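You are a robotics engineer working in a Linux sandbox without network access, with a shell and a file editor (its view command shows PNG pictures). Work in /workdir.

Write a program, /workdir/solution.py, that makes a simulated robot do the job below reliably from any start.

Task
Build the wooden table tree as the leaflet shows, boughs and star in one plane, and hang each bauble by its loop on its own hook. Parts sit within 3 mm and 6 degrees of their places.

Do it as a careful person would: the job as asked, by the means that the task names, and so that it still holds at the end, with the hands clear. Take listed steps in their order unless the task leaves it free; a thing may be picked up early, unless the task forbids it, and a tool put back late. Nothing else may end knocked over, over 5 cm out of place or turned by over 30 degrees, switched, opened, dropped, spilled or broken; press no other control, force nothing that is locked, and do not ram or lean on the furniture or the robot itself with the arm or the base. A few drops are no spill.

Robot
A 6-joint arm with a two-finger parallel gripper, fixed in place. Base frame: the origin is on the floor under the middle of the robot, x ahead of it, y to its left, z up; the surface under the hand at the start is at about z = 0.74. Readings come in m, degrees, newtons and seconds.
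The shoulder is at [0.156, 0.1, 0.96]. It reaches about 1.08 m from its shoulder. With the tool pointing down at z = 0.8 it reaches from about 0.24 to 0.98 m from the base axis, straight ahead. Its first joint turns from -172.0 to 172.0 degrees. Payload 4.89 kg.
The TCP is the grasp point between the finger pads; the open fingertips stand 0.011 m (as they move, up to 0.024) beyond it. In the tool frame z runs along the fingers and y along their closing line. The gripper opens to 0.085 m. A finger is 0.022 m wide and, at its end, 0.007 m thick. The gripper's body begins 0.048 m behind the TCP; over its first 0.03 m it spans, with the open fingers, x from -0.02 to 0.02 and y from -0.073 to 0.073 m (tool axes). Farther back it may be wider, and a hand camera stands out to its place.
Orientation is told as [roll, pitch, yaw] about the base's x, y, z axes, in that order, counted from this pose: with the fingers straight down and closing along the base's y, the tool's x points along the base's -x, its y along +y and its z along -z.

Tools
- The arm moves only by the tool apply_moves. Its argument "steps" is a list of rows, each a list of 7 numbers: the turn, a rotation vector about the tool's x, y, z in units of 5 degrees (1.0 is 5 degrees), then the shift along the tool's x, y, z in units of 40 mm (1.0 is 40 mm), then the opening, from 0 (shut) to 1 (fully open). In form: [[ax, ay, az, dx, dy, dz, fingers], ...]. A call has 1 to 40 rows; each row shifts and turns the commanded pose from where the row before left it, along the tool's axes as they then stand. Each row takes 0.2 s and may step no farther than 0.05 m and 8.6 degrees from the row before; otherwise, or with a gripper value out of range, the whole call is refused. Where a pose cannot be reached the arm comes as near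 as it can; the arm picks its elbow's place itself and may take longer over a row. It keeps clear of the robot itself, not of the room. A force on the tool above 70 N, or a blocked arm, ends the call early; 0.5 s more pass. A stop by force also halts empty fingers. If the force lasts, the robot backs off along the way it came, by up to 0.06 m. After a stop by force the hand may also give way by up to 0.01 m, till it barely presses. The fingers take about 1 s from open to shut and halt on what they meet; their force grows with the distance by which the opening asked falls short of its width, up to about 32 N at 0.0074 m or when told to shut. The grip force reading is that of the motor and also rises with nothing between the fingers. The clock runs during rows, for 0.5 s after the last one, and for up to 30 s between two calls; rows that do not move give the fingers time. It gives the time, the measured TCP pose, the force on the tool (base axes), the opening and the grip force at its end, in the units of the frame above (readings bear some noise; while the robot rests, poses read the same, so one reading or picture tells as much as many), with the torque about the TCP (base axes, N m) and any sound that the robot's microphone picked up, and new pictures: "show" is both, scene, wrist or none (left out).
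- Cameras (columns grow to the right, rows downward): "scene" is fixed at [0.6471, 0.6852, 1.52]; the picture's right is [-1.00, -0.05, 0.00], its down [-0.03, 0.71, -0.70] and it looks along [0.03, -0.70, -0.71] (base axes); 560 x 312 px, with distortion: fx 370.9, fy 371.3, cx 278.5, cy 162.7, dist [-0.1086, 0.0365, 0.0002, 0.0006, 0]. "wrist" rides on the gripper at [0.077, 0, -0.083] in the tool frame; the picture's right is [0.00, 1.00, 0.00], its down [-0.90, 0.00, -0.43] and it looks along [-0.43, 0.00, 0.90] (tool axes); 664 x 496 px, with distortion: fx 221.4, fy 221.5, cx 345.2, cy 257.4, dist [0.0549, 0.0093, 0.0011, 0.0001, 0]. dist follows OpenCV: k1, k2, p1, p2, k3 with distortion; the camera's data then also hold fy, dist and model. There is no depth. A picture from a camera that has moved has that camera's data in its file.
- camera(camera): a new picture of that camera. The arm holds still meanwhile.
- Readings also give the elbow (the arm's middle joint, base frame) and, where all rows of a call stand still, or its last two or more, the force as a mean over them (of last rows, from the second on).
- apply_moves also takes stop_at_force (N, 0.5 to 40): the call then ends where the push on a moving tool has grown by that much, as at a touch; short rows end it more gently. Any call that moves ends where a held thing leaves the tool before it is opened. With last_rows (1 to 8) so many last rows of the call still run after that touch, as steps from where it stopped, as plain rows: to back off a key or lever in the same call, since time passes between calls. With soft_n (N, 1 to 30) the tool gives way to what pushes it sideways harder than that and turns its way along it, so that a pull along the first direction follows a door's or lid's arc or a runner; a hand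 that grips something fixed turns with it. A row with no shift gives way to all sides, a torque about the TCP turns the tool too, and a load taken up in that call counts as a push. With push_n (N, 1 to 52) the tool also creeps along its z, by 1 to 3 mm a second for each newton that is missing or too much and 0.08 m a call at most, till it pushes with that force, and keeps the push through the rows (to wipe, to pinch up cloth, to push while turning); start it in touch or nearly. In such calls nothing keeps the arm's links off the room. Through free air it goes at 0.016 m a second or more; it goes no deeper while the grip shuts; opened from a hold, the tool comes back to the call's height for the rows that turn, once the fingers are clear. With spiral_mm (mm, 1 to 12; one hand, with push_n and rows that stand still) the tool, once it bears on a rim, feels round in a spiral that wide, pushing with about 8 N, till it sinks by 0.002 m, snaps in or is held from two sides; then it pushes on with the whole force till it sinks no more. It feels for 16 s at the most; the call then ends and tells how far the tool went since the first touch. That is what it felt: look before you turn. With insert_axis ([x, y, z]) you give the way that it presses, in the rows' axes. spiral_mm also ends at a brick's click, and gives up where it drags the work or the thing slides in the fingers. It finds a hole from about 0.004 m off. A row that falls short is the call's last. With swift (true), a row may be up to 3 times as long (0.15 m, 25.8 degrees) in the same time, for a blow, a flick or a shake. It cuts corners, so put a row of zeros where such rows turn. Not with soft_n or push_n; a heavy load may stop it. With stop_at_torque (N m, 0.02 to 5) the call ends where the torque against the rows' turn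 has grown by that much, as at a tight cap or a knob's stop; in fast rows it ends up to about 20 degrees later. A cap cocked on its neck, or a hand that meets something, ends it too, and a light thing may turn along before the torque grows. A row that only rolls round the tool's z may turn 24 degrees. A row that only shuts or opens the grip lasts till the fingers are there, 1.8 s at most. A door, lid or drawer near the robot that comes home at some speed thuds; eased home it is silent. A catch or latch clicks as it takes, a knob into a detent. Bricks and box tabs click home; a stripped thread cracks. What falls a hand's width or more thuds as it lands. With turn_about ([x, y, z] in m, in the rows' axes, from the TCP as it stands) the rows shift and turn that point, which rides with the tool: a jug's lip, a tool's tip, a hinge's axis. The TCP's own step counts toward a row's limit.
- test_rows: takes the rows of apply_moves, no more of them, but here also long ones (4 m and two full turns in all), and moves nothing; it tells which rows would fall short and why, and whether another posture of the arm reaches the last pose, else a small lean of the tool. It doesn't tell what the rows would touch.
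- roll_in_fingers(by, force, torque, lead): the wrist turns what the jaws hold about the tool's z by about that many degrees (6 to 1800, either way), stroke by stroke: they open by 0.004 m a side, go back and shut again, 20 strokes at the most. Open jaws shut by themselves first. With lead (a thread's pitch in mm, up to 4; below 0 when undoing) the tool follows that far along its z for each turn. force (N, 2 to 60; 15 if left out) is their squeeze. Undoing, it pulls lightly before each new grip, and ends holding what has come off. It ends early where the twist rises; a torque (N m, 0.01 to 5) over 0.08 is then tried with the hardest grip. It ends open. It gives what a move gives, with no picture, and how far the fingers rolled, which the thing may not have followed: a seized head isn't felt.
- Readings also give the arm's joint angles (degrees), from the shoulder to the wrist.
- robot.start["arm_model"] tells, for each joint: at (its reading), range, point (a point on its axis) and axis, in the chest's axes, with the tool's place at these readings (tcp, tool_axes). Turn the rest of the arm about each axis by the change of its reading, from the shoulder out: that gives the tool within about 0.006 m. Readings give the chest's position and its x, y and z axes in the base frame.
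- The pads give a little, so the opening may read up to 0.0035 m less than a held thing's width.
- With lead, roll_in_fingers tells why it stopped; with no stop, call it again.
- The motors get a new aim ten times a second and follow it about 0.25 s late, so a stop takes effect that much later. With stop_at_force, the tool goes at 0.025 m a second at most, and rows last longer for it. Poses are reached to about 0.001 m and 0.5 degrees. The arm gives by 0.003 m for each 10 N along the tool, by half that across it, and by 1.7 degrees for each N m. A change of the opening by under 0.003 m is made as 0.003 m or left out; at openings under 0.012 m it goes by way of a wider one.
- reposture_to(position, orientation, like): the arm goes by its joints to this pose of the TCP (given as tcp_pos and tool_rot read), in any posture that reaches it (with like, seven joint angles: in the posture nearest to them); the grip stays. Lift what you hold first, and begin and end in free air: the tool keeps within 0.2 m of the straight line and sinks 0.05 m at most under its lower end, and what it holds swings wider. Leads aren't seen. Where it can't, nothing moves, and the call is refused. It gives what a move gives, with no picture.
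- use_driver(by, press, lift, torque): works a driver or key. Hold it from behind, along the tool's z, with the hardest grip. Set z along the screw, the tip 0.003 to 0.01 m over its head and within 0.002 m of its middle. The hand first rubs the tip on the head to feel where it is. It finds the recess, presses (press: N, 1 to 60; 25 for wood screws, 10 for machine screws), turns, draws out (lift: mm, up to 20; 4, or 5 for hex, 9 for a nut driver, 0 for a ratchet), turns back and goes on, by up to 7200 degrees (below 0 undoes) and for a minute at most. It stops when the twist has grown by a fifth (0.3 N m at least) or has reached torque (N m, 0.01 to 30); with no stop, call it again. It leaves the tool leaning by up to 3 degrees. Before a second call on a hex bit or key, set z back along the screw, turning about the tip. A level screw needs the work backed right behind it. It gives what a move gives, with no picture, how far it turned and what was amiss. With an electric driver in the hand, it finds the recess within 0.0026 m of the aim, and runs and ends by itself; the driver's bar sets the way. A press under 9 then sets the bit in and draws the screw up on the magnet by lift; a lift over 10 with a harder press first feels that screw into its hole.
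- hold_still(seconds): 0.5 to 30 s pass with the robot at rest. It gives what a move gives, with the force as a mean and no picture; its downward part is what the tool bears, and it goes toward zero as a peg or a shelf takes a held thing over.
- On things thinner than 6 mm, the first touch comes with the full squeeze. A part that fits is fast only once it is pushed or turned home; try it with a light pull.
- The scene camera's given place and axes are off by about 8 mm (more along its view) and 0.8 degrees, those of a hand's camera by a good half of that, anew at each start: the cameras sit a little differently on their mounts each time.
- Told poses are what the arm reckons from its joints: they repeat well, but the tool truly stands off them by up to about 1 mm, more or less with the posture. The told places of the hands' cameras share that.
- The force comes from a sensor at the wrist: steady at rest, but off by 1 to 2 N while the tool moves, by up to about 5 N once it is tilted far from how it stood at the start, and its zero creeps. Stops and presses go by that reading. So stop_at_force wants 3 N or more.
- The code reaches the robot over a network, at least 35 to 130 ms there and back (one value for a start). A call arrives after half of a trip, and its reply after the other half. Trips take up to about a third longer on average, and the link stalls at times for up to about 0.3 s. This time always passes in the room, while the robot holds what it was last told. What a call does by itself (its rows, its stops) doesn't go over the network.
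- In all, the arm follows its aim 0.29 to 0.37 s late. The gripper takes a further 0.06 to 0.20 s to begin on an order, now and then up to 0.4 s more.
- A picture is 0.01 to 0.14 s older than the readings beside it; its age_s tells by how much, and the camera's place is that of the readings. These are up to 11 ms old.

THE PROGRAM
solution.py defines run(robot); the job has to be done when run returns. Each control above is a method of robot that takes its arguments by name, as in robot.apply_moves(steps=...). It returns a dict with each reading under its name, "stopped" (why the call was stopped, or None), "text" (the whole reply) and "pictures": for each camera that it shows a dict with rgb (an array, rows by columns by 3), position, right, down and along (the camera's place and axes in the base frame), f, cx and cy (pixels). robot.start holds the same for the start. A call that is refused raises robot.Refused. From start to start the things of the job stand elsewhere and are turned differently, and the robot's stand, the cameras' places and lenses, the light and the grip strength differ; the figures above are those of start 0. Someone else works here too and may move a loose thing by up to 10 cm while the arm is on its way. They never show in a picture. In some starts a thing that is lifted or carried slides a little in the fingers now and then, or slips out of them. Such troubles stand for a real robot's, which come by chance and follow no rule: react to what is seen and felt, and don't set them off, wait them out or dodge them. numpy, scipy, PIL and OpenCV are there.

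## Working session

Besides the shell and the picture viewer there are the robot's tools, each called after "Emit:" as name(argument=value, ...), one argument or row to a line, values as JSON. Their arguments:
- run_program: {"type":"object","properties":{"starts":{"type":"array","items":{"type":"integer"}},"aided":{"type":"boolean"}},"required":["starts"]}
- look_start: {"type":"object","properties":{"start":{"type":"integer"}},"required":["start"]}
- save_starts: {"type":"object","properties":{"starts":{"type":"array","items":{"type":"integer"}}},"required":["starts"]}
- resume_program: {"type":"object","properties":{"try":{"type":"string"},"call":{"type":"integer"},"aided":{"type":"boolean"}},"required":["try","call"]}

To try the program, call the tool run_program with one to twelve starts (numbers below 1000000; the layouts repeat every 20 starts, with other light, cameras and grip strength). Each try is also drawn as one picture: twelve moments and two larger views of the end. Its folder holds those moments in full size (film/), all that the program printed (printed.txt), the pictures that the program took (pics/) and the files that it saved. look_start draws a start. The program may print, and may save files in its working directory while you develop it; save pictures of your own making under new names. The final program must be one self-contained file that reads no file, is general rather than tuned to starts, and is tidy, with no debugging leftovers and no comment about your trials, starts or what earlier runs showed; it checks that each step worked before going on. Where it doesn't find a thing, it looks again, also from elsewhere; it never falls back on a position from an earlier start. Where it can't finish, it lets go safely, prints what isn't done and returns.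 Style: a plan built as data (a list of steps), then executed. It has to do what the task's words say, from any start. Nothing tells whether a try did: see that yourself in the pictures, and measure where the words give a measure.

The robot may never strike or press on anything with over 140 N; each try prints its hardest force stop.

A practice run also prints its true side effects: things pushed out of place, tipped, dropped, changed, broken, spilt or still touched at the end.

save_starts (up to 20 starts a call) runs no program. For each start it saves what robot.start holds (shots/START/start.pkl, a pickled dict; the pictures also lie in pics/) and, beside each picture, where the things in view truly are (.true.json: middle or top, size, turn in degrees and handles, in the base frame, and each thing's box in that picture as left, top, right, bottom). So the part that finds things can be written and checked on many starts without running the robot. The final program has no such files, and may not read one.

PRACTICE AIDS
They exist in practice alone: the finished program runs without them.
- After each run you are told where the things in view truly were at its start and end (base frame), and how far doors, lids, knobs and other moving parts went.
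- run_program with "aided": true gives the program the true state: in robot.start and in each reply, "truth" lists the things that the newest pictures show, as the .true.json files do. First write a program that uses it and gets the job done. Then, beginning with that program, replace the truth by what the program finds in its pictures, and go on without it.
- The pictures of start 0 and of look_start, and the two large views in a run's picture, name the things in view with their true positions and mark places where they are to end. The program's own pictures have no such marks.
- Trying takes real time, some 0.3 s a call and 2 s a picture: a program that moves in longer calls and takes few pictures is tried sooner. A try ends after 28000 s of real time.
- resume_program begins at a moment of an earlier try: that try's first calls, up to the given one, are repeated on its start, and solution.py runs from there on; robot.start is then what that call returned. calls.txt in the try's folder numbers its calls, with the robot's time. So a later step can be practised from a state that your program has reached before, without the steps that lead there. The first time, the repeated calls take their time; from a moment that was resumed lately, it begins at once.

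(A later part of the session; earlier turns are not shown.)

```bash
cd /workdir; cat src/i_job.py; cat dev/harness.py; cat dev/db.sh dev/tr.sh dev/ed.py
```

```text
# ---------------------------------------------------------------- the job

LOOSE = (5, 5, 2, 6, 6, 10)  # the slack of a part that has fallen or is new in its place
SLIDES = (np.arange(-4, 4.1, 4 / 3), 0, np.arange(-20, 4.1), 0, np.arange(-18, 18.1, 1.2), 0)
PECKS = [0.9 * MM * math.sqrt(i) * heading(137.5 * i) for i in range(12)]
WIGGLE = ((1, 0, 3), (0, 1, -3), (-1, 0, 3), (0, -1, -3), (0, 0, 0))  # mm along x and y, degrees about z
PUSH = 5.0  # newtons
ROUNDS = 8  # how often a step may be taken up


class Job(Bench):
    """Carries out the plan's steps."""

    def __init__(self, robot):
        super().__init__(robot)
        self.width = 0.0  # of the load, between the fingers
        self.last_seen = {}  # the places of the parts that are lost
        self.ways_back = {}  # for each part, the step that lays it back where it stood

    def prepare(self):
        self.survey()
        for step in PLAN:
            onto = self.carriers[step.part]
            T = inverse(self.where(onto)) @ self.where(step.part)
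            self.ways_back[step.part] = Step("lay", step.part, onto, tuple(T[:3, 3]), T[2, 3] + 0.03, yaw=yaw_of(T))

    def choose_plane(self):
        """Of the two planes that the square trunk allows, takes the one in which the rest is easier."""
        def cost(turn):
            things, total = dict(self.things), 0.0
            things["trunk"] = (TRUNK, self.where("trunk") @ pose(turn=turn * Z))
            for step in PLAN[1:]:
                way = best_way(step, things, grips(KINDS[step.part], things[step.part][1]))
                total += 100 if way is None else way[0] ** 2
                things[step.part] = (KINDS[step.part].shape, things[step.onto][1] @ pose(step.place))
            return total
        self.put("trunk", self.where("trunk") @ pose(turn=min((0, 90), key=cost) * Z))

    # ------------------------------------------------------------ how things stand

    def pose_of(self, part):
        return self.where(part) if part in self.things else self.arm.pose @ self.load[1]

    def way(self, step):
        if self.load:
            return best_way(step, self.things, [Grip(0.0, inverse(self.load[1]), self.width)])
        return best_way(step, self.things, grips(KINDS[step.part], self.where(step.part)))

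    def home(self, step):
        """The part's pose in its place; of those that look alike, the one that it is nearest to."""
        homes = [self.where(step.onto) @ upright(step.place, step.yaw + yaw) for yaw in range(0, 360, KINDS[step.part].period)]
        return min(homes, key=lambda T: apart(T, self.pose_of(step.part))[1])

    def is_threaded(self, step):
        x, y, z = carry(inverse(self.where(step.onto)), self.pose_of(step.part)[:3, 3])
        return step.action == "seat" and math.hypot(x, y) < 6 * MM and z < step.top and tilt_of(self.pose_of(step.part)) < FALLEN

    def is_done(self, step):
        """A seated part can only be centred or else well off, so it is the height that tells."""
        if not {step.part, step.onto} <= set(self.things):
            return False
        T, home = self.where(step.part), self.home(step)
        if step.action == "hang":
            return is_near(T, home, 8 * MM, 180)
        return is_near(T, home, 7 * MM, 6) and abs(T[2, 3] - home[2, 3]) < 3.5 * MM

    def is_holding(self):
        self.arm.move(rest=3)
        return self.arm.gap > self.width - 6 * MM

    def lose(self, part):
        self.last_seen[part] = self.pose_of(part)[:3, 3]
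        self.things.pop(part, None)

    def seek(self, step):
        """Looks for a lost part, first in its place or holder if it was lost there; tells whether it was found."""
        kind, lost_at, back = KINDS[step.part], self.last_seen[step.part], self.ways_back[step.part]
        for move in [step] + [back] * (kind.shape in (TRUNK, STAR)):
            home = self.where(move.onto) @ upright(move.place, move.yaw)
            if norm(home[:2, 3] - lost_at[:2]) < 0.05:
                views = self.screened(self.views_round(carry(home, kind.middle * Z), 0.1 + kind.middle))
                turned, asides = [home @ pose(turn=yaw * Z) for yaw in range(-75, 91, 15)], np.arange(-18, 19, 3)
                heights = np.arange(0, max(move.top - move.place[2], 0) / MM + 5, 2)
                starts = [T for spans in ((0, 0, heights), (asides, asides, 0))
                          for T in scan(kind.shape, turned, views, (*spans, 0, 0, (-5, 0, 5)))]
                found = best_fit(kind.shape, starts, views, (3, 3, 2, 4, 4, 5))
                if found.support > SEEN:
                    self.note(step.part, found.pose, move.onto)
                    return True
        searched = []
        for place in [lost_at] + [carry(self.where(move.onto), move.place) for move in (PLAN[0], *self.ways_back.values())]:
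            if all(norm(place[:2] - other[:2]) > 0.15 for other in searched):
                searched.append(place)
                if self.find_fallen(step.part, place):
                    return True
        return False

    def check_load(self, name, *views):
        """Measures how the part sits in the fingers, where it may have slid."""
        shape, held = self.load
        views = [view.behind(*self.others()).from_tool() for view in views]
        slack = {BAUBLE: (1, 1.5, 2, 6, 1.5, 8), TRUNK: (2, 2, 0.7, 2, 0.7, 2)}.get(shape, (0.5, 2, 0.4, 2, 0.5, 2))
        about = pose(held[:3, 3]) if shape is BAUBLE else pose(PADS, azimuth(self.arm.pose[2, [2, 0]]) * Y)  # with z up

        def merit(found):
            """Things mostly slide along z; a bough readily swings, too."""
            slide = inverse(about) @ found.pose @ inverse(held) @ about
            swing = {STAR: 22, TRUNK: 22, BAUBLE: 50}.get(shape, 100)
            return found.support - (slide[0, 3] / 0.01) ** 2 - (norm(turn_of(slide)) / swing) ** 2

        found = fit(shape, held, views, slack)
        if found.support < 0.9:
            if shape is BAUBLE:
                starts = [held] + scan(BALL, [held], views, (0, 0, np.arange(-18, 8.1), 0, 0, 0), about, 4)
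                ball = best_fit(BALL, starts, views, (0.7, 1, 2, 0, 0, 0), (3, 2, 2), about).pose
                starts = [ball @ pose(turn=roll * X) for roll in (0, -7, 7, -14, 14)]
                slid = best_fit(shape, starts, views, slack, (4, 3, 2, 2), merit=merit)
            else:
                starts = scan(shape, [held], views, SLIDES, about, 16)
                slid = best_fit(shape, starts, views, (1.5, 2, 3, 2, 3, 2), (4, 3, 2, 2), about, merit=merit)
            found = slid if merit(slid) > merit(found) + 0.05 else found
        if found.support < SEEN - 0.18:
            raise Trouble(f"the {name} does not sit in the fingers as it should")
        self.load = (shape, found.pose)

    # ------------------------------------------------------------ picking up and letting go

    def take(self, step):
        name, kind, arm = step.part, KINDS[step.part], self.arm
        slack = LOOSE if name in self.last_seen else kind.slack
        turns = (0, 20, -20, 40, -40) if kind.shape is TRUNK else (0,)
        for _ in range(5):
            way, before = self.way(step), self.where(name)
            if way is None:
                raise Trouble(f"the {name} cannot be reached")
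            grasp, width = before @ way[1].tool, way[1].width
            arm.opening = opening_for(kind, width)
            views = self.glances(hover(grasp, kind), 0.045, 0.0)
            if not self.measure(name, views, slack, turns):
                if name in self.last_seen or not self.follow(name) or self.where(name) is before:
                    self.lose(name)
                    raise Trouble(f"the {name} is not where it was")
            elif is_near(before, self.where(name), 0.01, 12):
                change, pads = self.where(name) @ inverse(before), carry(grasp, PADS)
                if self.close_on(name, upright(carry(change, pads), turn_of(change)[2]) @ pose(-pads) @ grasp, width, views, slack):
                    if not self.is_threaded(step):
                        arm.go(shifted(arm.pose, 0.05 * Z), stride=0.01)
                    return
        raise Trouble(f"the {name} would not be picked up")

    def close_on(self, name, grasp, width, views, slack):
        """Goes in on a part and grips it if it is still there; tells whether the fingers hold it."""
        kind, arm = KINDS[name], self.arm
        if (arm.feel(hover(grasp, kind), grasp, stride=0.005, rest=2, show="wrist")
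                and fit(kind.shape, self.where(name), self.screened([arm.view], name), slack, (2, 2)).support > SEEN - 0.1):
            self.measure(name, views + [arm.view], slack)
            held = squared(kind, inverse(arm.pose) @ self.where(name))
            arm.fingers(0.0)
            if abs(arm.gap - width + 1.5 * MM) < 3 * MM:
                self.load, self.width = (kind.shape, held), width
                del self.things[name]
                return True
            arm.fingers(opening_for(kind, width))
        arm.move(hover(grasp, kind), stride=0.01)
        return False

    def let_go(self, step):
        """Opens the fingers, backs off and looks where the part has stayed."""
        arm = self.arm
        self.note(step.part, self.pose_of(step.part), step.onto)
        self.load = None
        arm.fingers(release_for(step, self.width))
        views, slack = [arm.look(backed_off(arm.pose), stride=0.012)], (3, 3, 2, 8, 8, 15)
        if step.action == "hang":
            self.put(step.part, self.home(step))
        elif step.action == "seat":
            T = self.where(step.part)
            sides = [wrap(yaw_of(T) - bearing(T[:3, 3]) + turn, 180) for turn in (90, 45, 135)]
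            views, slack = self.views_round(carry(T, KINDS[step.part].middle * Z), 0.14, (*sides, *SIDES), 2), (3, 3, 2, 1, 1, 3)
            self.measure(step.onto, views, (3, 3, 0, 0.5, 0.5, 0))
        if step.action == "lay" or not self.measure(step.part, views, slack):
            self.lose(step.part)
        elif step.action == "seat" and self.is_done(step):
            self.put(step.part, shifted(self.where(step.part), (self.home(step) - self.where(step.part))[2, 3] * Z))

    # ------------------------------------------------------------ bringing a part to its place

    def line_up(self, step):
        """Brings the load near the way into its place and measures both; gives the load's poses along that way."""
        looked_from = None
        for _ in range(5):
            way = self.way(step)
            if way is None:
                raise Trouble(f"the {step.part} cannot be brought to its place")
            stages = [self.where(step.onto) @ stage for stage in lead_in(step, way[2])]
            front = stages[0] @ inverse(self.load[1])
            if looked_from is not None and is_near(front, looked_from, 0.025, 30):
                return stages
            views = self.peeks(front, step.onto, (*step.place[:2], step.top))
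            self.check_load(step.part, *views)
            looked_from = front
            if step.action != "lay" and not self.measure_onto(step.onto, views):
                if not self.follow(step.onto):
                    raise Trouble(f"the {step.onto} is not where it was")
                looked_from = front if step.action == "hang" else None
        raise Trouble(f"the {step.onto} would not stay in its place")

    def measure_onto(self, name, views):
        if name == "trunk":
            return self.measure(name, views, (3, 3, 0.3, 1, 1, 1), height=0.03)
        if name != "foot":
            return self.measure(name, views, (3, 3, 0.7, 1.5, 2, 2))
        if not self.measure(name, views, (4, 4, 0, 0, 0, 3), (0, 15, -15)):
            return False
        self.put(name, fit(FOOT_HOLE, self.where(name), self.screened(views, name), (1, 1, 0, 0, 0, 3), (3, 2, 2)).pose)
        return True

    def off(self, T):
        """Where the load is, seen from a pose."""
        return (inverse(T) @ self.arm.pose @ self.load[1])[:3, 3]

    def aim(self, T):
        """Brings the load to a pose; the arm moves in small jumps, so it may take a second go."""
        for _ in range(2):
            self.arm.go(T @ inverse(self.load[1]), stride=0.01, rest=1)
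            if np.abs(self.off(T)[:2]).max() < 0.5 * MM:
                break

    def slide(self, T, height, stride, force=TOUCH):
        """Moves the load along a pose's z till it touches or has this height there; gives the height reached."""
        self.arm.feel(shifted(self.arm.pose, (height - self.off(T)[2]) * T[:3, 2]), stride=stride, force=force)
        return self.off(T)[2]

    def wiggle(self, home):
        """Presses lightly and works the load about, which frees it where it has jammed."""
        now, grip = home @ pose(self.off(home)), inverse(self.load[1])
        self.arm.go(*[now @ pose((x * MM, y * MM, -2 * MM), turn * Z) @ grip for x, y, turn in WIGGLE])

    def enter(self, step, home):
        """Feels for the mouth of the close fit and works the load into it; failing that, takes it off again."""
        mouth = step.mouth - step.place[2]
        for i, peck in enumerate(PECKS):
            if self.off(home)[2] < mouth - 5 * MM:
                break
            if i % 4 == 0:
                self.slide(home, mouth + 8 * MM, 0.005)
                self.check_load(step.part, self.arm.look(self.arm.pose))
                if self.off(home)[2] > mouth + 14 * MM:
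                    break
            self.aim(home @ pose(peck + (mouth + 3 * MM) * Z))
            if self.slide(home, mouth - 8 * MM, 0.0012, PUSH) > mouth - 5 * MM:
                self.wiggle(home)
                self.slide(home, mouth - 8 * MM, 0.0012, PUSH)
        if self.off(home)[2] > mouth - 5 * MM:
            self.aim(home @ pose((self.off(home)[2] + 3 * MM) * Z))
            self.slide(home, step.top + 0.03 - step.place[2], 0.005)
            raise Trouble(f"the {step.part} does not go in")

    def seat(self, step):
        if not self.is_threaded(step):
            self.arm.go(self.line_up(step)[0] @ inverse(self.load[1]), stride=0.02)
        home = self.home(step)
        self.enter(step, home)
        for force in (PUSH, PUSH, 1.5 * PUSH, 2 * PUSH, 3 * PUSH):
            if self.off(home)[2] < 6 * MM or self.slide(home, 4 * MM, 0.004, force) < 6 * MM:
                self.slide(home, -4 * MM, 0.0012, force + PUSH / 2)
            self.check_load(step.part, self.arm.look(self.arm.pose))
            if self.off(home)[2] < 3 * MM:
                break
            self.wiggle(home)

    def hang(self, step):
        arm, stages = self.arm, self.line_up(step)
        tool = [stage @ inverse(self.load[1]) for stage in stages]

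        def check_loop(stage):
            self.check_load(step.part, arm.view)
            if norm(carry(self.pose_of(step.part), LOOP_HEIGHT * Z) - carry(stage, LOOP_HEIGHT * Z)) > 4 * MM:
                raise Trouble(f"the {step.part}'s loop is off the line of its hook")

        arm.look(*(self.way_to(tool[0]) or tool[:1]), stride=0.02)
        check_loop(stages[0])
        tool = [stage @ inverse(self.load[1]) for stage in stages]
        try:
            if not arm.feel(*tool[:3], stride=0.004, rest=2, show="wrist"):
                raise Trouble(f"the {step.part} has met something on the way to its hook")
            check_loop(stages[2])
        except Trouble:
            if self.is_holding():
                arm.move(*[T for T in tool[1::-1] if apart(T, tool[2])[0] > apart(arm.pose, tool[2])[0]], stride=0.004)
            raise
        arm.feel(stages[3] @ inverse(self.load[1]), stride=0.002)

    def lay(self, step):
        above, down = (stage @ inverse(self.load[1]) for stage in self.line_up(step))
        self.arm.go(above, stride=0.02)
        self.arm.feel(down, stride=0.003)

    # ------------------------------------------------------------ seeing a step through

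    def perform(self, step):
        if not self.load:
            self.take(step)
        getattr(self, step.action)(step)
        self.let_go(step)

    def carry_out(self, step):
        """Works at a step till it is done; tells whether it is.

        A part that lies or is held so that it cannot go to its place is first laid back where it came from.
        """
        for _ in range(ROUNDS):
            try:
                if not (self.load or step.part in self.things or self.seek(step)):
                    print(f"The {step.part} is nowhere to be seen.")
                    return False
                if self.is_done(step):
                    return True
                self.perform(step if self.is_threaded(step) or self.way(step) else self.ways_back[step.part])
            except Trouble as trouble:
                print(f"Setback: {trouble}.")
                if self.load and not self.is_holding():
                    self.lose(step.part)
                    self.load = None
                    self.arm.fingers(opening_for(KINDS[step.part], self.width))
        if self.load:
            self.set_down(step)
        return self.is_done(step)

    def set_down(self, step):
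        """Lets go of a part that will not go to its place: back where it came from, else on what is under it."""
        with contextlib.suppress(Trouble):
            if not self.is_threaded(step):
                self.perform(self.ways_back[step.part])
        if self.load:
            self.arm.move(shifted(self.arm.pose, (TABLE - self.arm.pose[2, 3]) * Z), stride=0.004, stop_at_force=TOUCH)
            with contextlib.suppress(Trouble):
                self.let_go(step)

    def fallen_since(self, steps):
        """Looks the tree over, and gives up for lost the baubles of these steps that do not show on their hooks."""
        views = self.views_round(carry(self.where("trunk"), TRUNK_HEIGHT / 2 * Z), 0.2)
        gone = [step for step in steps if not self.measure(step.part, views, (3, 3, 2, 5, 5, 15))]
        if gone:
            self.follow("foot")
        for step in gone:
            self.lose(step.part)
        return gone

    def work_through(self, plan, done):
        """Carries out the plan and adds its steps to a set as they are done; all builds on the seated parts."""
        for step in plan:
            if self.carry_out(step):
                done.add(step)
            elif step.action == "seat":
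                return
            if step.part == "trunk":
                self.choose_plane()
        gone = self.fallen_since([step for step in plan if step.action == "hang" and step in done])
        done.difference_update(gone)
        done.update(filter(self.carry_out, gone))


def run(robot):
    job, done = Job(robot), set()
    try:
        job.prepare()
        job.work_through(PLAN, done)
    except (Trouble, robot.Refused) as trouble:
        print(f"Stopped: {trouble}")
    left = [step.part for step in PLAN if step not in done]
    print("Not done: " + ", ".join(left) if left else "The tree is built and its baubles hang.")

import pickle as _pickle, time as _time, traceback as _tb
np.set_printoptions(precision=2,suppress=True,linewidth=200)
_trace=open('trace.txt','w')
def _t(*a): print(*a,file=_trace,flush=True)
def _sp(T): return f"{np.round(T[:3,3]*1000,2)} yaw {yaw_of(T):.2f} up {np.round(np.degrees(T[:2,2]),2)}"
class _Spy:
    def __init__(s,robot): s._r=robot; s.log=[dict(robot.start,call='start',n=0)]; s.start=robot.start; s.Refused=robot.Refused; s.n=0; s.seen={}; s.fits=[]
    def __getattr__(s,name):
        f=getattr(s._r,name)
        def call(**kw):
            r=f(**kw); s.n+=1
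            s.log.append(dict(r,call=name,n=s.n,args={k:v for k,v in kw.items()}))
            opts={k:v for k,v in kw.items() if k!='steps'}
            if name=='apply_moves': _t(f"    #{s.n} t={r['time']} {len(kw['steps'])}r {opts or ''} {np.round(np.array(r['tcp_pos'])*1000,1)} F{r['contact_force']} gap {r['finger_gap']} {r['stopped'] or ''} {[v for k,v in r.items() if k.startswith('out of reach')] or ''} {r.get('sound') or ''}")
            return r
        return call
_names={id(v):k for k,v in globals().items() if isinstance(v,Shape)}; _names.update({id(k.shape):n for n,k in KINDS.items() if 'bough' in n})
_fit=fit; _depth=[0]
def fit(shape,T,views,slack,*a,**k):
    f=_fit(shape,T,views,slack,*a,**k)
    if not _depth[0]:
        D=inverse(T)@f.pose; _t(f"  fit{len(SPY.fits)} {_names.get(id(shape))} v{len(views)} sup {f.support:.2f} moved {D[:3,3]*1000} {turn_of(D)} -> {_sp(f.pose)}")
        SPY.fits.append(dict(shape=_names.get(id(shape)),T=T,slack=slack,a=a,k=k,pose=f.pose,support=f.support,views=[(v.n,v.camera,[(_names.get(id(s)),P) for s,P in v.blockers[1:]]) for v in views]))
    return f
_bf=best_fit
def best_fit(shape,starts,views,slack,*a,merit=lambda f:f.support,**k):
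    starts=list(starts); _depth[0]+=1
    try: fs=[fit(shape,T,views,slack,*a,**k) for T in starts]
    finally: _depth[0]-=1
    return fit(shape,starts[int(np.argmax([merit(f) for f in fs]))],views,slack,*a,**k)
_vi=View.__init__
def _vinit(self,*a,**k): _vi(self,*a,**k); self.n=SPY.n
View.__init__=_vinit
def _quiet(f):
    def g(*a,**k):
        _depth[0]+=1; t=_time.time()
        try: r=f(*a,**k)
        finally: _depth[0]-=1
        _t(f"  {f.__name__} {_names.get(id(getattr(a[0],'shape',None)),'')} {'None' if r is None else _sp(r) if isinstance(r,np.ndarray) else ''} {_time.time()-t:.1f}s"); return r
    return g
find,find_board,find_leaflet=_quiet(find),_quiet(find_board),_quiet(find_leaflet)
_bw=best_way
def best_way(step,things,holds):
    t=_time.time(); r=_bw(step,things,holds)
    if _depth[0]: return r
    _t(f"  way {step.action} {step.part} {'None' if r is None else f'cost {r[0]:.2f} lean {180-tilt_of(r[1].tool):.0f} grip {r[1].tool[:3,3]*1000} att {turn_of(r[2])}'} {_time.time()-t:.1f}s"); return r
def _traced(cls,name):
    f=getattr(cls,name)
    def g(self,*a,**k):
        _t(f"== {name} {getattr(a[0],'part',a[0] if isinstance(a[0],str) else '') if a else ''} after #{SPY.n}")
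        try: return f(self,*a,**k)
        except Trouble as e: _t(f"!! {name}: {e}"); raise
    setattr(cls,name,g)
for _n in ('survey','take','seat','hang','let_go','lay','seek','follow','find_fallen','fallen_since','set_down'):
    if hasattr(Job,_n): _traced(Job,_n)
_cp=Job.choose_plane
def _cpq(self):
    _depth[0]+=1
    try: _cp(self)
    finally: _depth[0]-=1
Job.choose_plane=_cpq
_cl=Job.check_load
def _clq(self,name,*views):
    h=self.load[1]; r=_cl(self,name,*views); D=inverse(h)@self.load[1]; _t(f"  load {'SLID' if abs(D[2,3])>.002 else ''} {D[:3,3]*1000} {turn_of(D)}"); return r
Job.check_load=_clq
_run=run
def run(robot):
    spy=_Spy(robot); globals()['SPY']=spy; t=_time.time()
    try: _run(spy)
    except Exception: _t(_tb.format_exc()); raise
    finally:
        _pickle.dump(spy.log,open('log.pkl','wb')); _pickle.dump(spy.fits,open('fits.pkl','wb')); _t(f'real {_time.time()-t:.0f}s cpu {_time.process_time():.0f}s')
_sg=sightings
def sightings(*a,**k):
    t=_time.time(); r=_sg(*a,**k); _t('  sightings',[_sp(T) for T in r[:4]],f'{_time.time()-t:.1f}s'); return r
#!/bin/bash
cd /workdir; cat src/*.py dev/harness.py > solution.py
#!/bin/bash
# tr.sh run from_pattern [lines]
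awk -v p="$2" '$0~p{f=1} f' /workdir/runs/$1/trace.txt | sed "s/stopped in row \([0-9]*\): the force on the tool changed.*/STOP\1/; s/{.stop_at_force.: [0-9.]*/sf/; s/.show.: .wrist./pic/; s/doubt \[[^]]*\]//; s/[{},]//g; s/  */ /g" | cut -c1-170 | head -${3:-60}
def sub(f,a,b):
    f='/workdir/src/'+[x for x in sorted(__import__('os').listdir('/workdir/src')) if x.startswith(f)][0]
    s=open(f).read(); assert s.count(a)==1,(f,a,s.count(a)); open(f,'w').write(s.replace(a,b))
```

```bash
cd /workdir; bash dev/db.sh; python -c "import solution" ; ls; rm -f trace.txt; df -h . | tail -1; ls runs | tail -12
```

```text
backup
dev
pics
runs
shots
solution.py
src
start0
trace.txt
v
/dev/vda        252G  9.8G   72G  13% /
022_start46
022_start47
023_start43
023_start48
023_start49
023_start50
023_start51
023_start52
023_start54
023_start56
023_start57
023_start59
```

Emit:
run_program(
  starts=[57,59,63,64,65,73,75,78],
  aided=true,
)

```text
start 57: the program ran to its end; ended at 606 s after 194 calls; force stops 0; side effects: none; picture: runs/024_start57/film.png
truly, at the start (base frame, m): round tree foot middle [0.629, -0.006, 0.758], turned -78.0 degrees; stepped tree trunk middle [0.777, 0.176, 0.878], turned -87.0 degrees; tree star middle [0.723, -0.198, 0.802], turned -73.0 degrees; long fir bough middle [0.67, 0.347, 0.757], turned -11.0 degrees; looped red bauble middle [0.545, -0.222, 0.785], turned -73.0 degrees; looped red bauble middle [0.563, -0.279, 0.785], turned -73.0 degrees; medium fir bough middle [0.606, 0.253, 0.757], turned 5.0 degrees; looped silver bauble middle [0.599, -0.205, 0.785], turned -73.0 degrees; looped silver bauble middle [0.616, -0.263, 0.785], turned -73.0 degrees; short fir bough middle [0.576, 0.179, 0.757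], turned 178.0 degrees; looped blue bauble middle [0.652, -0.189, 0.785], turned -73.0 degrees; looped blue bauble middle [0.67, -0.246, 0.785], turned -73.0 degrees; trunk holder block middle [0.777, 0.176, 0.755], turned -87.0 degrees
truly, at the end (base frame, m): round tree foot middle [0.629, -0.007, 0.758], turned -79.0 degrees; stepped tree trunk middle [0.629, -0.007, 0.879], turned -80.0 degrees; tree star middle [0.629, -0.007, 1.026], turned 102.0 degrees; long fir bough middle [0.629, -0.007, 0.845], turned -80.0 degrees; looped red bauble middle [0.607, 0.115, 0.81], turned -80.0 degrees; looped red bauble middle [0.651, -0.13, 0.81], turned 98.0 degrees; medium fir bough middle [0.629, -0.007, 0.909], turned -80.0 degrees; looped silver bauble middle [0.646, -0.098, 0.874], turned 99.0 degrees; looped silver bauble middle [0.612, 0.084, 0.874], turned -72.0 degrees; short fir bough middle [0.629, -0.007, 0.973], turned 100.0 degrees; looped blue bauble middle [0.618, 0.053, 0.938], turned 99.0 degrees; looped blue bauble middle [0.64, -0.068, 0.938], turned -80.0 degrees; dimpled bauble board middle [0.635, -0.225, 0.753], turned -73.0 degrees; tree leaflet middle [0.941, -0.111, 0.873], turned -88.0 degrees; trunk holder block middle [0.777, 0.176, 0.755], turned -87.0 degrees
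Setback: the silver bauble 2 does not sit in the fingers as it should.
The tree is built and its baubles hang.

start 59: the program ran to its end; ended at 670 s after 213 calls; force stops 0; side effects: none; picture: runs/024_start59/film.png
truly, at the start (base frame, m): round tree foot middle [0.541, -0.544, 0.758], turned 24.0 degrees; stepped tree trunk middle [0.747, -0.42, 0.878], turned -125.0 degrees; tree star middle [0.428, -0.724, 0.802], turned -134.0 degrees; long fir bough middle [0.869, -0.279, 0.757], turned -60.0 degrees; looped red bauble middle [0.322, -0.579, 0.785], turned -134.0 degrees; looped red bauble middle [0.28, -0.622, 0.785], turned -134.0 degrees; medium fir bough middle [0.769, -0.325, 0.757], turned -42.0 degrees; looped silver bauble middle [0.362, -0.618, 0.785], turned -134.0 degrees; looped silver bauble middle [0.321, -0.661, 0.785], turned -134.0 degrees; short fir bough middle [0.584, -0.323, 0.757], turned 172.0 degrees; looped blue bauble middle [0.403, -0.657, 0.785], turned -134.0 degrees; looped blue bauble middle [0.361, -0.7, 0.785], turned -134.0 degrees; dimpled bauble board middle [0.362, -0.66, 0.753], turned -134.0 degrees
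truly, at the end (base frame, m): round tree foot middle [0.541, -0.545, 0.758], turned 24.0 degrees; stepped tree trunk middle [0.541, -0.545, 0.879], turned -156.0 degrees; tree star middle [0.541, -0.545, 1.026], turned 22.0 degrees; long fir bough middle [0.541, -0.545, 0.845], turned 23.0 degrees; looped red bauble middle [0.427, -0.594, 0.81], turned 22.0 degrees; looped red bauble middle [0.656, -0.495, 0.81], turned -156.0 degrees; medium fir bough middle [0.542, -0.545, 0.909], turned 24.0 degrees; looped silver bauble middle [0.457, -0.583, 0.875], turned -156.0 degrees; looped silver bauble middle [0.627, -0.508, 0.874], turned 23.0 degrees; short fir bough middle [0.542, -0.545, 0.973], turned -156.0 degrees; looped blue bauble middle [0.486, -0.569, 0.938], turned -160.0 degrees; looped blue bauble middle [0.597, -0.52, 0.938], turned 23.0 degrees; dimpled bauble board middle [0.362, -0.66, 0.753], turned -134.0 degrees; tree leaflet middle [0.67, -0.738, 0.873], turned -136.0 degrees; trunk holder block middle [0.747, -0.42, 0.755], turned -125.0 degrees
The tree is built and its baubles hang.

start 63: the program ran to its end; ended at 624 s after 194 calls; force stops 0; side effects: none; picture: runs/024_start63/film.png
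truly, at the start (base frame, m): round tree foot middle [0.73, -0.077, 0.758], turned 106.0 degrees; stepped tree trunk middle [0.938, 0.016, 0.878], turned -138.0 degrees; tree star middle [0.569, -0.226, 0.802], turned -121.0 degrees; long fir bough middle [0.993, 0.19, 0.757], turned 107.0 degrees; looped red bauble middle [0.432, -0.111, 0.785], turned -121.0 degrees; looped red bauble middle [0.402, -0.162, 0.785], turned -121.0 degrees; medium fir bough middle [0.807, 0.197, 0.757], turned -50.0 degrees; looped silver bauble middle [0.48, -0.139, 0.785], turned -121.0 degrees; looped silver bauble middle [0.45, -0.191, 0.785], turned -121.0 degrees; short fir bough middle [0.627, 0.098, 0.757], turned 60.0 degrees; looped blue bauble middle [0.529, -0.167, 0.785], turned -121.0 degrees; looped blue bauble middle [0.498, -0.219, 0.785], turned -121.0 degrees
truly, at the end (base frame, m): round tree foot middle [0.73, -0.077, 0.758], turned 106.0 degrees; stepped tree trunk middle [0.73, -0.077, 0.879], turned -163.0 degrees; tree star middle [0.73, -0.077, 1.026], turned -162.0 degrees; long fir bough middle [0.73, -0.077, 0.845], turned -163.0 degrees; looped red bauble middle [0.611, -0.113, 0.81], turned -162.0 degrees; looped red bauble middle [0.849, -0.041, 0.81], turned 22.0 degrees; medium fir bough middle [0.73, -0.078, 0.909], turned 17.0 degrees; looped silver bauble middle [0.641, -0.104, 0.874], turned -163.0 degrees; looped silver bauble middle [0.819, -0.051, 0.874], turned 15.0 degrees; short fir bough middle [0.73, -0.077, 0.973], turned 16.0 degrees; looped blue bauble middle [0.789, -0.06, 0.938], turned 16.0 degrees; looped blue bauble middle [0.672, -0.095, 0.938], turned -164.0 degrees; tree leaflet middle [0.869, -0.275, 0.873], turned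 -135.0 degrees; dimpled bauble board middle [0.491, -0.18, 0.753], turned -121.0 degrees; trunk holder block middle [0.938, 0.016, 0.755], turned -138.0 degrees
The tree is built and its baubles hang.

start 64: the program ran to its end; ended at 577 s after 185 calls; force stops 0; side effects: none; picture: runs/024_start64/film.png
truly, at the start (base frame, m): round tree foot middle [0.578, -0.181, 0.758], turned -24.0 degrees; stepped tree trunk middle [0.857, -0.097, 0.878], turned -136.0 degrees; tree star middle [0.509, -0.408, 0.802], turned -130.0 degrees; long fir bough middle [0.783, 0.116, 0.757], turned 138.0 degrees; looped red bauble middle [0.392, -0.272, 0.785], turned -130.0 degrees; looped red bauble middle [0.354, -0.318, 0.785], turned -130.0 degrees; medium fir bough middle [0.705, 0.085, 0.757], turned -63.0 degrees; looped silver bauble middle [0.435, -0.308, 0.785], turned -130.0 degrees; looped silver bauble middle [0.397, -0.354, 0.785], turned -130.0 degrees; short fir bough middle [0.664, -0.001, 0.757], turned -40.0 degrees; looped blue bauble middle [0.478, -0.343, 0.785], turned -130.0 degrees; looped blue bauble middle [0.44, -0.39, 0.785], turned -130.0 degrees; dimpled bauble board middle [0.438, -0.349, 0.753], turned -130.0 degrees
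truly, at the end (base frame, m): round tree foot middle [0.578, -0.181, 0.758], turned -24.0 degrees; stepped tree trunk middle [0.578, -0.181, 0.879], turned -114.0 degrees; tree star middle [0.578, -0.181, 1.026], turned 66.0 degrees; long fir bough middle [0.578, -0.181, 0.845], turned -114.0 degrees; looped red bauble middle [0.526, -0.295, 0.81], turned 64.0 degrees; looped red bauble middle [0.629, -0.068, 0.81], turned -114.0 degrees; medium fir bough middle [0.578, -0.182, 0.909], turned 65.0 degrees; looped silver bauble middle [0.539, -0.266, 0.874], turned -115.0 degrees; looped silver bauble middle [0.616, -0.097, 0.874], turned -113.0 degrees; short fir bough middle [0.578, -0.181, 0.973], turned 65.0 degrees; looped blue bauble middle [0.553, -0.236, 0.938], turned -114.0 degrees; looped blue bauble middle [0.603, -0.126, 0.938], turned 66.0 degrees; dimpled bauble board middle [0.439, -0.35, 0.753], turned -129.0 degrees; tree leaflet middle [0.761, -0.397, 0.873], turned -135.0 degrees
The tree is built and its baubles hang.

start 65: the program ran to its end; ended at 574 s after 186 calls; force stops 0; side effects: none; picture: runs/024_start65/film.png
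truly, at the start (base frame, m): round tree foot middle [0.33, -0.472, 0.758], turned 138.0 degrees; stepped tree trunk middle [0.524, -0.571, 0.878], turned -151.0 degrees; tree star middle [0.132, -0.665, 0.802], turned -173.0 degrees; long fir bough middle [0.723, -0.547, 0.757], turned -113.0 degrees; looped red bauble middle [0.14, -0.486, 0.785], turned -173.0 degrees; looped red bauble middle [0.08, -0.493, 0.785], turned -173.0 degrees; medium fir bough middle [0.63, -0.469, 0.757], turned -90.0 degrees; looped silver bauble middle [0.147, -0.542, 0.785], turned -173.0 degrees; looped silver bauble middle [0.087, -0.549, 0.785], turned -173.0 degrees; short fir bough middle [0.533, -0.404, 0.757], turned 72.0 degrees; looped blue bauble middle [0.153, -0.597, 0.785], turned -173.0 degrees; looped blue bauble middle [0.094, -0.605, 0.785], turned -173.0 degrees
truly, at the end (base frame, m): round tree foot middle [0.33, -0.472, 0.758], turned 138.0 degrees; stepped tree trunk middle [0.33, -0.472, 0.879], turned -133.0 degrees; tree star middle [0.33, -0.472, 1.026], turned -44.0 degrees; long fir bough middle [0.33, -0.472, 0.845], turned -44.0 degrees; looped red bauble middle [0.24, -0.385, 0.81], turned -42.0 degrees; looped red bauble middle [0.42, -0.558, 0.81], turned 134.0 degrees; medium fir bough middle [0.33, -0.472, 0.909], turned -43.0 degrees; looped silver bauble middle [0.262, -0.408, 0.874], turned 136.0 degrees; looped silver bauble middle [0.397, -0.536, 0.874], turned 137.0 degrees; short fir bough middle [0.329, -0.472, 0.973], turned 137.0 degrees; looped blue bauble middle [0.285, -0.431, 0.938], turned 139.0 degrees; looped blue bauble middle [0.374, -0.514, 0.938], turned 140.0 degrees; dimpled bauble board middle [0.12, -0.574, 0.753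], turned -173.0 degrees
The tree is built and its baubles hang.

start 73: the program ran to its end; ended at 605 s after 187 calls; force stops 0; side effects: none; picture: runs/024_start73/film.png
truly, at the start (base frame, m): round tree foot middle [0.273, -0.504, 0.758], turned -162.0 degrees; stepped tree trunk middle [0.474, -0.698, 0.878], turned -168.0 degrees; tree star middle [0.054, -0.553, 0.802], turned 180.0 degrees; long fir bough middle [0.576, -0.542, 0.757], turned 97.0 degrees; looped red bauble middle [0.084, -0.376, 0.785], turned 180.0 degrees; medium fir bough middle [0.506, -0.512, 0.757], turned -95.0 degrees; looped silver bauble middle [0.084, -0.432, 0.785], turned 180.0 degrees; looped silver bauble middle [0.024, -0.432, 0.785], turned 180.0 degrees; short fir bough middle [0.424, -0.469, 0.757], turned -102.0 degrees; looped blue bauble middle [0.084, -0.488, 0.785], turned 180.0 degrees; looped blue bauble middle [0.024, -0.488, 0.785], turned 180.0 degrees; dimpled bauble board middle [0.054, -0.461, 0.753], turned 180.0 degrees; trunk holder block middle [0.474, -0.698, 0.755], turned -168.0 degrees
truly, at the end (base frame, m): round tree foot middle [0.272, -0.505, 0.758], turned -162.0 degrees; stepped tree trunk middle [0.272, -0.505, 0.879], turned -162.0 degrees; tree star middle [0.272, -0.505, 1.026], turned 18.0 degrees; long fir bough middle [0.272, -0.505, 0.845], turned -162.0 degrees; looped red bauble middle [0.154, -0.544, 0.81], turned 18.0 degrees; looped red bauble middle [0.391, -0.466, 0.81], turned -164.0 degrees; medium fir bough middle [0.272, -0.504, 0.909], turned 17.0 degrees; looped silver bauble middle [0.184, -0.532, 0.874], turned 20.0 degrees; looped silver bauble middle [0.361, -0.477, 0.874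], turned -165.0 degrees; short fir bough middle [0.272, -0.504, 0.973], turned 18.0 degrees; looped blue bauble middle [0.214, -0.523, 0.938], turned 20.0 degrees; looped blue bauble middle [0.33, -0.485, 0.938], turned -160.0 degrees; dimpled bauble board middle [0.054, -0.461, 0.753], turned 180.0 degrees; tree leaflet middle [0.166, -0.782, 0.873], turned 177.0 degrees
The tree is built and its baubles hang.

start 75: the program ran to its end; ended at 619 s after 190 calls; force stops 0; side effects: none; picture: runs/024_start75/film.png
truly, at the start (base frame, m): round tree foot middle [0.542, -0.163, 0.758], turned -33.0 degrees; stepped tree trunk middle [0.854, -0.099, 0.878], turned -107.0 degrees; tree star middle [0.505, -0.425, 0.802], turned -135.0 degrees; long fir bough middle [0.848, 0.062, 0.757], turned 130.0 degrees; looped red bauble middle [0.401, -0.279, 0.785], turned -135.0 degrees; looped red bauble middle [0.358, -0.321, 0.785], turned -135.0 degrees; medium fir bough middle [0.729, 0.044, 0.757], turned 122.0 degrees; looped silver bauble middle [0.44, -0.318, 0.785], turned -135.0 degrees; looped silver bauble middle [0.398, -0.361, 0.785], turned -135.0 degrees; short fir bough middle [0.69, -0.103, 0.757], turned 142.0 degrees; looped blue bauble middle [0.48, -0.358, 0.785], turned -135.0 degrees; looped blue bauble middle [0.437, -0.4, 0.785], turned -135.0 degrees; dimpled bauble board middle [0.44, -0.36, 0.753], turned -135.0 degrees; tree leaflet middle [0.743, -0.424, 0.873], turned -135.0 degrees
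truly, at the end (base frame, m): round tree foot middle [0.541, -0.163, 0.758], turned -33.0 degrees; stepped tree trunk middle [0.541, -0.163, 0.879], turned -123.0 degrees; tree star middle [0.541, -0.163, 1.026], turned -123.0 degrees; long fir bough middle [0.541, -0.163, 0.845], turned -123.0 degrees; looped red bauble middle [0.473, -0.268, 0.81], turned -122.0 degrees; looped red bauble middle [0.609, -0.058, 0.81], turned -123.0 degrees; medium fir bough middle [0.541, -0.163, 0.909], turned -123.0 degrees; looped silver bauble middle [0.491, -0.24, 0.874], turned -125.0 degrees; looped silver bauble middle [0.591, -0.085, 0.874], turned 49.0 degrees; short fir bough middle [0.541, -0.163, 0.973], turned 57.0 degrees; looped blue bauble middle [0.574, -0.112, 0.938], turned 57.0 degrees; looped blue bauble middle [0.508, -0.214, 0.938], turned -124.0 degrees; dimpled bauble board middle [0.44, -0.36, 0.753], turned -135.0 degrees; tree leaflet middle [0.743, -0.424, 0.873], turned -135.0 degrees
The tree is built and its baubles hang.

start 78: the program ran to its end; ended at 589 s after 186 calls; force stops 0; side effects: none; picture: runs/024_start78/film.png
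truly, at the start (base frame, m): round tree foot middle [0.603, -0.197, 0.758], turned -47.0 degrees; stepped tree trunk middle [0.772, -0.113, 0.878], turned -155.0 degrees; tree star middle [0.494, -0.421, 0.802], turned -135.0 degrees; long fir bough middle [0.877, 0.019, 0.757], turned -51.0 degrees; looped red bauble middle [0.389, -0.275, 0.785], turned -135.0 degrees; looped red bauble middle [0.347, -0.318, 0.785], turned -135.0 degrees; medium fir bough middle [0.751, 0.052, 0.757], turned -45.0 degrees; looped silver bauble middle [0.429, -0.315, 0.785], turned -135.0 degrees; looped silver bauble middle [0.387, -0.357, 0.785], turned -135.0 degrees; short fir bough middle [0.583, 0.028, 0.757], turned 99.0 degrees; looped blue bauble middle [0.469, -0.354, 0.785], turned -135.0 degrees; looped blue bauble middle [0.426, -0.397, 0.785], turned -135.0 degrees; dimpled bauble board middle [0.428, -0.356, 0.753], turned -135.0 degrees; trunk holder block middle [0.772, -0.113, 0.755], turned -155.0 degrees; tree leaflet middle [0.761, -0.397, 0.873], turned -135.0 degrees
truly, at the end (base frame, m): round tree foot middle [0.602, -0.197, 0.758], turned -47.0 degrees; stepped tree trunk middle [0.602, -0.197, 0.879], turned 133.0 degrees; tree star middle [0.602, -0.197, 1.026], turned -137.0 degrees; long fir bough middle [0.603, -0.197, 0.845], turned 42.0 degrees; looped red bauble middle [0.51, -0.281, 0.811], turned -139.0 degrees; looped red bauble middle [0.695, -0.113, 0.81], turned -141.0 degrees; medium fir bough middle [0.602, -0.196, 0.909], turned 42.0 degrees; looped silver bauble middle [0.534, -0.259, 0.874], turned -140.0 degrees; looped silver bauble middle [0.67, -0.133, 0.875], turned 40.0 degrees; short fir bough middle [0.603, -0.197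, 0.973], turned -138.0 degrees; looped blue bauble middle [0.558, -0.237, 0.938], turned -139.0 degrees; looped blue bauble middle [0.648, -0.156, 0.938], turned 41.0 degrees; dimpled bauble board middle [0.428, -0.356, 0.753], turned -135.0 degrees; tree leaflet middle [0.761, -0.397, 0.873], turned -135.0 degrees; trunk holder block middle [0.772, -0.113, 0.755], turned -155.0 degrees
The tree is built and its baubles hang.
```

```bash
cd /workdir; rm -f trace.txt; cat src/*.py > backup/v4.py; bash dev/tr.sh 024_start57 "== take silver bauble 2" 60; grep -c SLID runs/024_*/trace.txt; grep -h real runs/024_*/trace.txt
```

```text
== take silver bauble 2 after #147
 way hang silver bauble 2 cost 0.20 lean 30 grip [-4.89 0. 18.03] att [0. 0. 0.] 0.2s
 #148 t=461.2 30r pic [ 645.6 -248.1 843. ] F[-1.2 -0.2 0.0] gap 0.0422 
 #149 t=462.5 3r pic [ 614.8 -257.7 844.4] F[-0.9 0.4 0.4] gap 0.0422 
 fit100 BAUBLE v2 sup 0.88 moved [ 1.13 -0.18 0.35] [0.14 0.49 2.26] -> [ 616.72 -263.6 776.35] yaw -70.59 up [ 0.02 -0.51]
 #150 t=466.3 15r sf pic [ 615.7 -259.4 795.1] F[-0.9 0.4 -0.1] gap 0.0422 
 fit101 BAUBLE v1 sup 0.77 moved [-0.36 0.12 0.45] [ 0.8 1.35 -0.18] -> [ 616.72 -263.22 776.8 ] yaw -70.75 up [-0.28 -2.04]
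 fit102 BAUBLE v3 sup 0.81 moved [-0.45 0.1 0.44] [ 0.17 -0.17 1.11] -> [ 616.67 -263.14 776.79] yaw -69.48 up [-0.19 -0.41]
 #151 t=468.1 2r [ 615.7 -259.4 795.1] F[-1.1 0.3 0.1] gap 0.0277 
 #152 t=470.0 6r [ 615. -258.9 844.8] F[-0.7 -0.2 0.1] gap 0.0277 
== hang silver bauble 2 after #152
 way hang silver bauble 2 cost 0.05 lean 30 grip [-3.96 0.15 18.29] att [0. 0. 0.] 0.1s
 #153 t=478.9 25r pic [680.4 130.3 956.9] F[-1.1 -0.2 0.5] gap 0.0277 
 #154 t=481.5 9r pic [532.9 107.7 958. ] F[-1.0 0.1 0.5] gap 0.0277 
 fit103 BAUBLE v2 sup 0.23 moved [ 0.16 -0.95 0.33] [-1.81 -0.03 -0.14] -> [ 5.4 -0.95 17.62] yaw 178.40 up [-28.6 1.67]
 fit104 BALL v2 sup 0.44 moved [ 0.23 -0.06 -0.27] [-0. -0. 0.] -> [ 5.66 -0.06 4.16] yaw 178.24 up [-28.67 -0.14]
 fit105 BAUBLE v2 sup 0.28 moved [-0.14 0.19 0.03] [-0.15 -0.05 0.01] -> [5.77 0.13 4.07] yaw 178.23 up [-28.62 0.01]
!! hang: the silver bauble 2 does not sit in the fingers as it should
 #155 t=483.1 3r [532.9 107.8 957.9] F[-1.1 0.2 0.5] gap 0.0277 
 way hang silver bauble 2 cost 0.05 lean 30 grip [-3.96 0.15 18.29] att [0. 0. 0.] 0.1s
== hang silver bauble 2 after #155
 way hang silver bauble 2 cost 0.05 lean 30 grip [-3.96 0.15 18.29] att [0. 0. 0.] 0.1s
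 #156 t=485.8 8r pic [681.2 129.2 958.8] F[-1.4 0.0 0.6] gap 0.0277 
 #157 t=487.8 6r pic [532.7 107.4 957.1] F[-1.3 -0.1 -0.3] gap 0.0277 
 fit106 BAUBLE v2 sup 0.30 moved [-0.11 -0.11 0.14] [-0.62 0.01 -0.02] -> [ 5.75 -0.11 17.64] yaw 178.26 up [-28.66 0.48]
 fit107 BALL v2 sup 0.77 moved [-0.49 -0.59 1.35] [-0. -0. 0.] -> [ 5.46 -0.61 10.42] yaw 178.24 up [-28.67 -0.14]
 fit108 BAUBLE v2 sup 0.76 moved [-0.22 -0.01 0.18] [-4.89 0.09 0.54] -> [ 5.56 -0.63 10.15] yaw 177.62 up [-28.52 4.74]
 load SLID [-3.71 -0.51 6.72] [-4.89 0.09 0.54]
 fit109 medium bough v2 sup 0.84 moved [-0.95 -0.06 0.09] [-0.04 0.3 0.35] -> [628.85 -6.31 893.47] yaw -79.60 up [-0.77 -0.07]
 way hang silver bauble 2 cost 0.61 lean 30 grip [-0.26 -0.32 11.58] att [ 0. 0. 12.] 0.2s
 #158 t=491.3 10r pic [606.3 115. 892.1] F[-1.0 0.5 -0.3] gap 0.0277 
 fit110 BAUBLE v1 sup 0.76 moved [-0.08 0.03 0.32] [ 0.13 0. -0.11] -> [ 5.48 -0.58 9.83] yaw 177.74 up [-28.53 4.61]
 fit111 BALL v1 sup 0.69 moved [-0.15 0.03 0.34] [ 0. -0. 0.] -> [ 5.52 -0.57 9.78] yaw 177.62 up [-28.52 4.74]
 fit112 BAUBLE v1 sup 0.77 moved [-0.06 -0.01 0.05] [ 0.12 -0.02 -0.11] -> [ 5.54 -0.58 9.71] yaw 177.74 up [-28.51 4.62]
 load [-0.08 0.03 0.32] [ 0.13 0. -0.11]
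 #159 t=495.2 15r sf pic [612. 83.1 883.9] F[-0.5 0.6 -0.2] gap 0.0277 
 fit113 BAUBLE v1 sup 0.73 moved [ 0.02 0.12 -0.29] [ 0.16 0.09 -0.18] -> [ 5.62 -0.48 10.1 ] yaw 177.96 up [-28.62 4.45]
 fit114 BALL v1 sup 0.72 moved [ 0.26 0.14 -0.45] [0. 0. 0.] -> [ 5.49 -0.47 10.36] yaw 177.74 up [-28.53 4.61]
 fit115 BAUBLE v1 sup 0.71 moved [-0.04 -0. 0.06] [ 0.26 0.12 -0.12] -> [ 5.5 -0.46 10.29] yaw 177.89 up [-28.65 4.36]
 load [ 0.02 0.12 -0.29] [ 0.16 0.09 -0.18]
 #160 t=496.5 2r sf [612.8 82.3 879.7] F[-1.5 0.4 -0.5] gap 0.0277 
== let_go silver bauble 2 after #160
 #161 t=497.8 2r [612.8 82.4 879.8] F[-1.3 0.4 -0.2] gap 0.0422 
 #162 t=500.1 8r pic [597.4 109. 931.4] F[-0.6 -0.1 -0.1] gap 0.0422 
 fit116 BAUBLE v1 sup 0.81 moved [ 0.33 -1.77 -0.98] [-3.48 1.09 1.77] -> [610.85 84.06 865.96] yaw -77.85 up [ 2.85 -0.46]
 way hang blue bauble 1 cost 0.26 lean 30 grip [ 4.89 0. 18.03] att [0. 0. 0.] 0.2s
== take blue bauble 1 after #162
 way hang blue bauble 1 cost 0.26 lean 30 grip [ 4.89 0. 18.03] att [0. 0. 0.] 0.2s
 #163 t=509.0 36r pic [ 610.4 -206.3 844.2] F[-0.5 -0.6 0.7] gap 0.0422 
 #164 t=510.5 4r pic [ 654.4 -193. 843.5] F[-0.7 0.2 0.7] gap 0.0422 
 fit117 BAUBLE v2 sup 0.61 moved [-0.59 -0.22 0.72] [ 0.37 -1.13 1.98] -> [ 651.99 -188.12 776.72] yaw -70.88 up [-0.7 0.95]
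 #165 t=514.3 15r sf pic [ 653.3 -193.4 795.9] F[-1.0 -0.1 0.5] gap 0.0414 
 fit118 BAUBLE v1 sup 0.50 moved [-0.62 -0.26 -0.05] [-1.19 -0.68 -0.27] -> [ 651.55 -187.62 776.65] yaw -71.14 up [0.21 1.98]
 #166 t=516.0 5r [ 653.6 -192.4 844.3] F[0.0 0.2 0.7] gap 0.0422 
 way hang blue bauble 1 cost 0.25 lean 26 grip [ 3.75 0.11 18.09] att [0. 0. 0.] 0.3s
 #167 t=518.3 6r pic [ 610.5 -205.4 844.9] F[0.1 -0.6 0.6] gap 0.0414 
 #168 t=519.8 4r pic [ 653.1 -191.6 845.4] F[-1.2 -0.1 0.5] gap 0.0422 
 fit119 BAUBLE v2 sup 0.73 moved [ 0.05 -0.1 0.25] [ 0.15 0.28 -0.93] -> [ 651.91 -188.19 776.96] yaw -71.80 up [-0.76 0.64]
 #169 t=523.5 15r sf pic [ 652.5 -191.3 795.3] F[-0.9 -0.2 0.2] gap 0.0414 
 fit120 BAUBLE v1 sup 0.66 moved [-0.83 -0.15 -0.04] [ 0.23 -1.07 -0.03] -> [ 651.51 -187.46 776.91] yaw -71.84 up [-1.31 1.58]
runs/024_start57/trace.txt:3
runs/024_start59/trace.txt:1
runs/024_start63/trace.txt:0
runs/024_start64/trace.txt:0
runs/024_start65/trace.txt:0
runs/024_start73/trace.txt:0
runs/024_start75/trace.txt:4
runs/024_start78/trace.txt:0
real 824s cpu 101s
real 992s cpu 162s
real 858s cpu 111s
real 813s cpu 106s
real 724s cpu 66s
real 840s cpu 107s
real 864s cpu 113s
real 800s cpu 100s
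```

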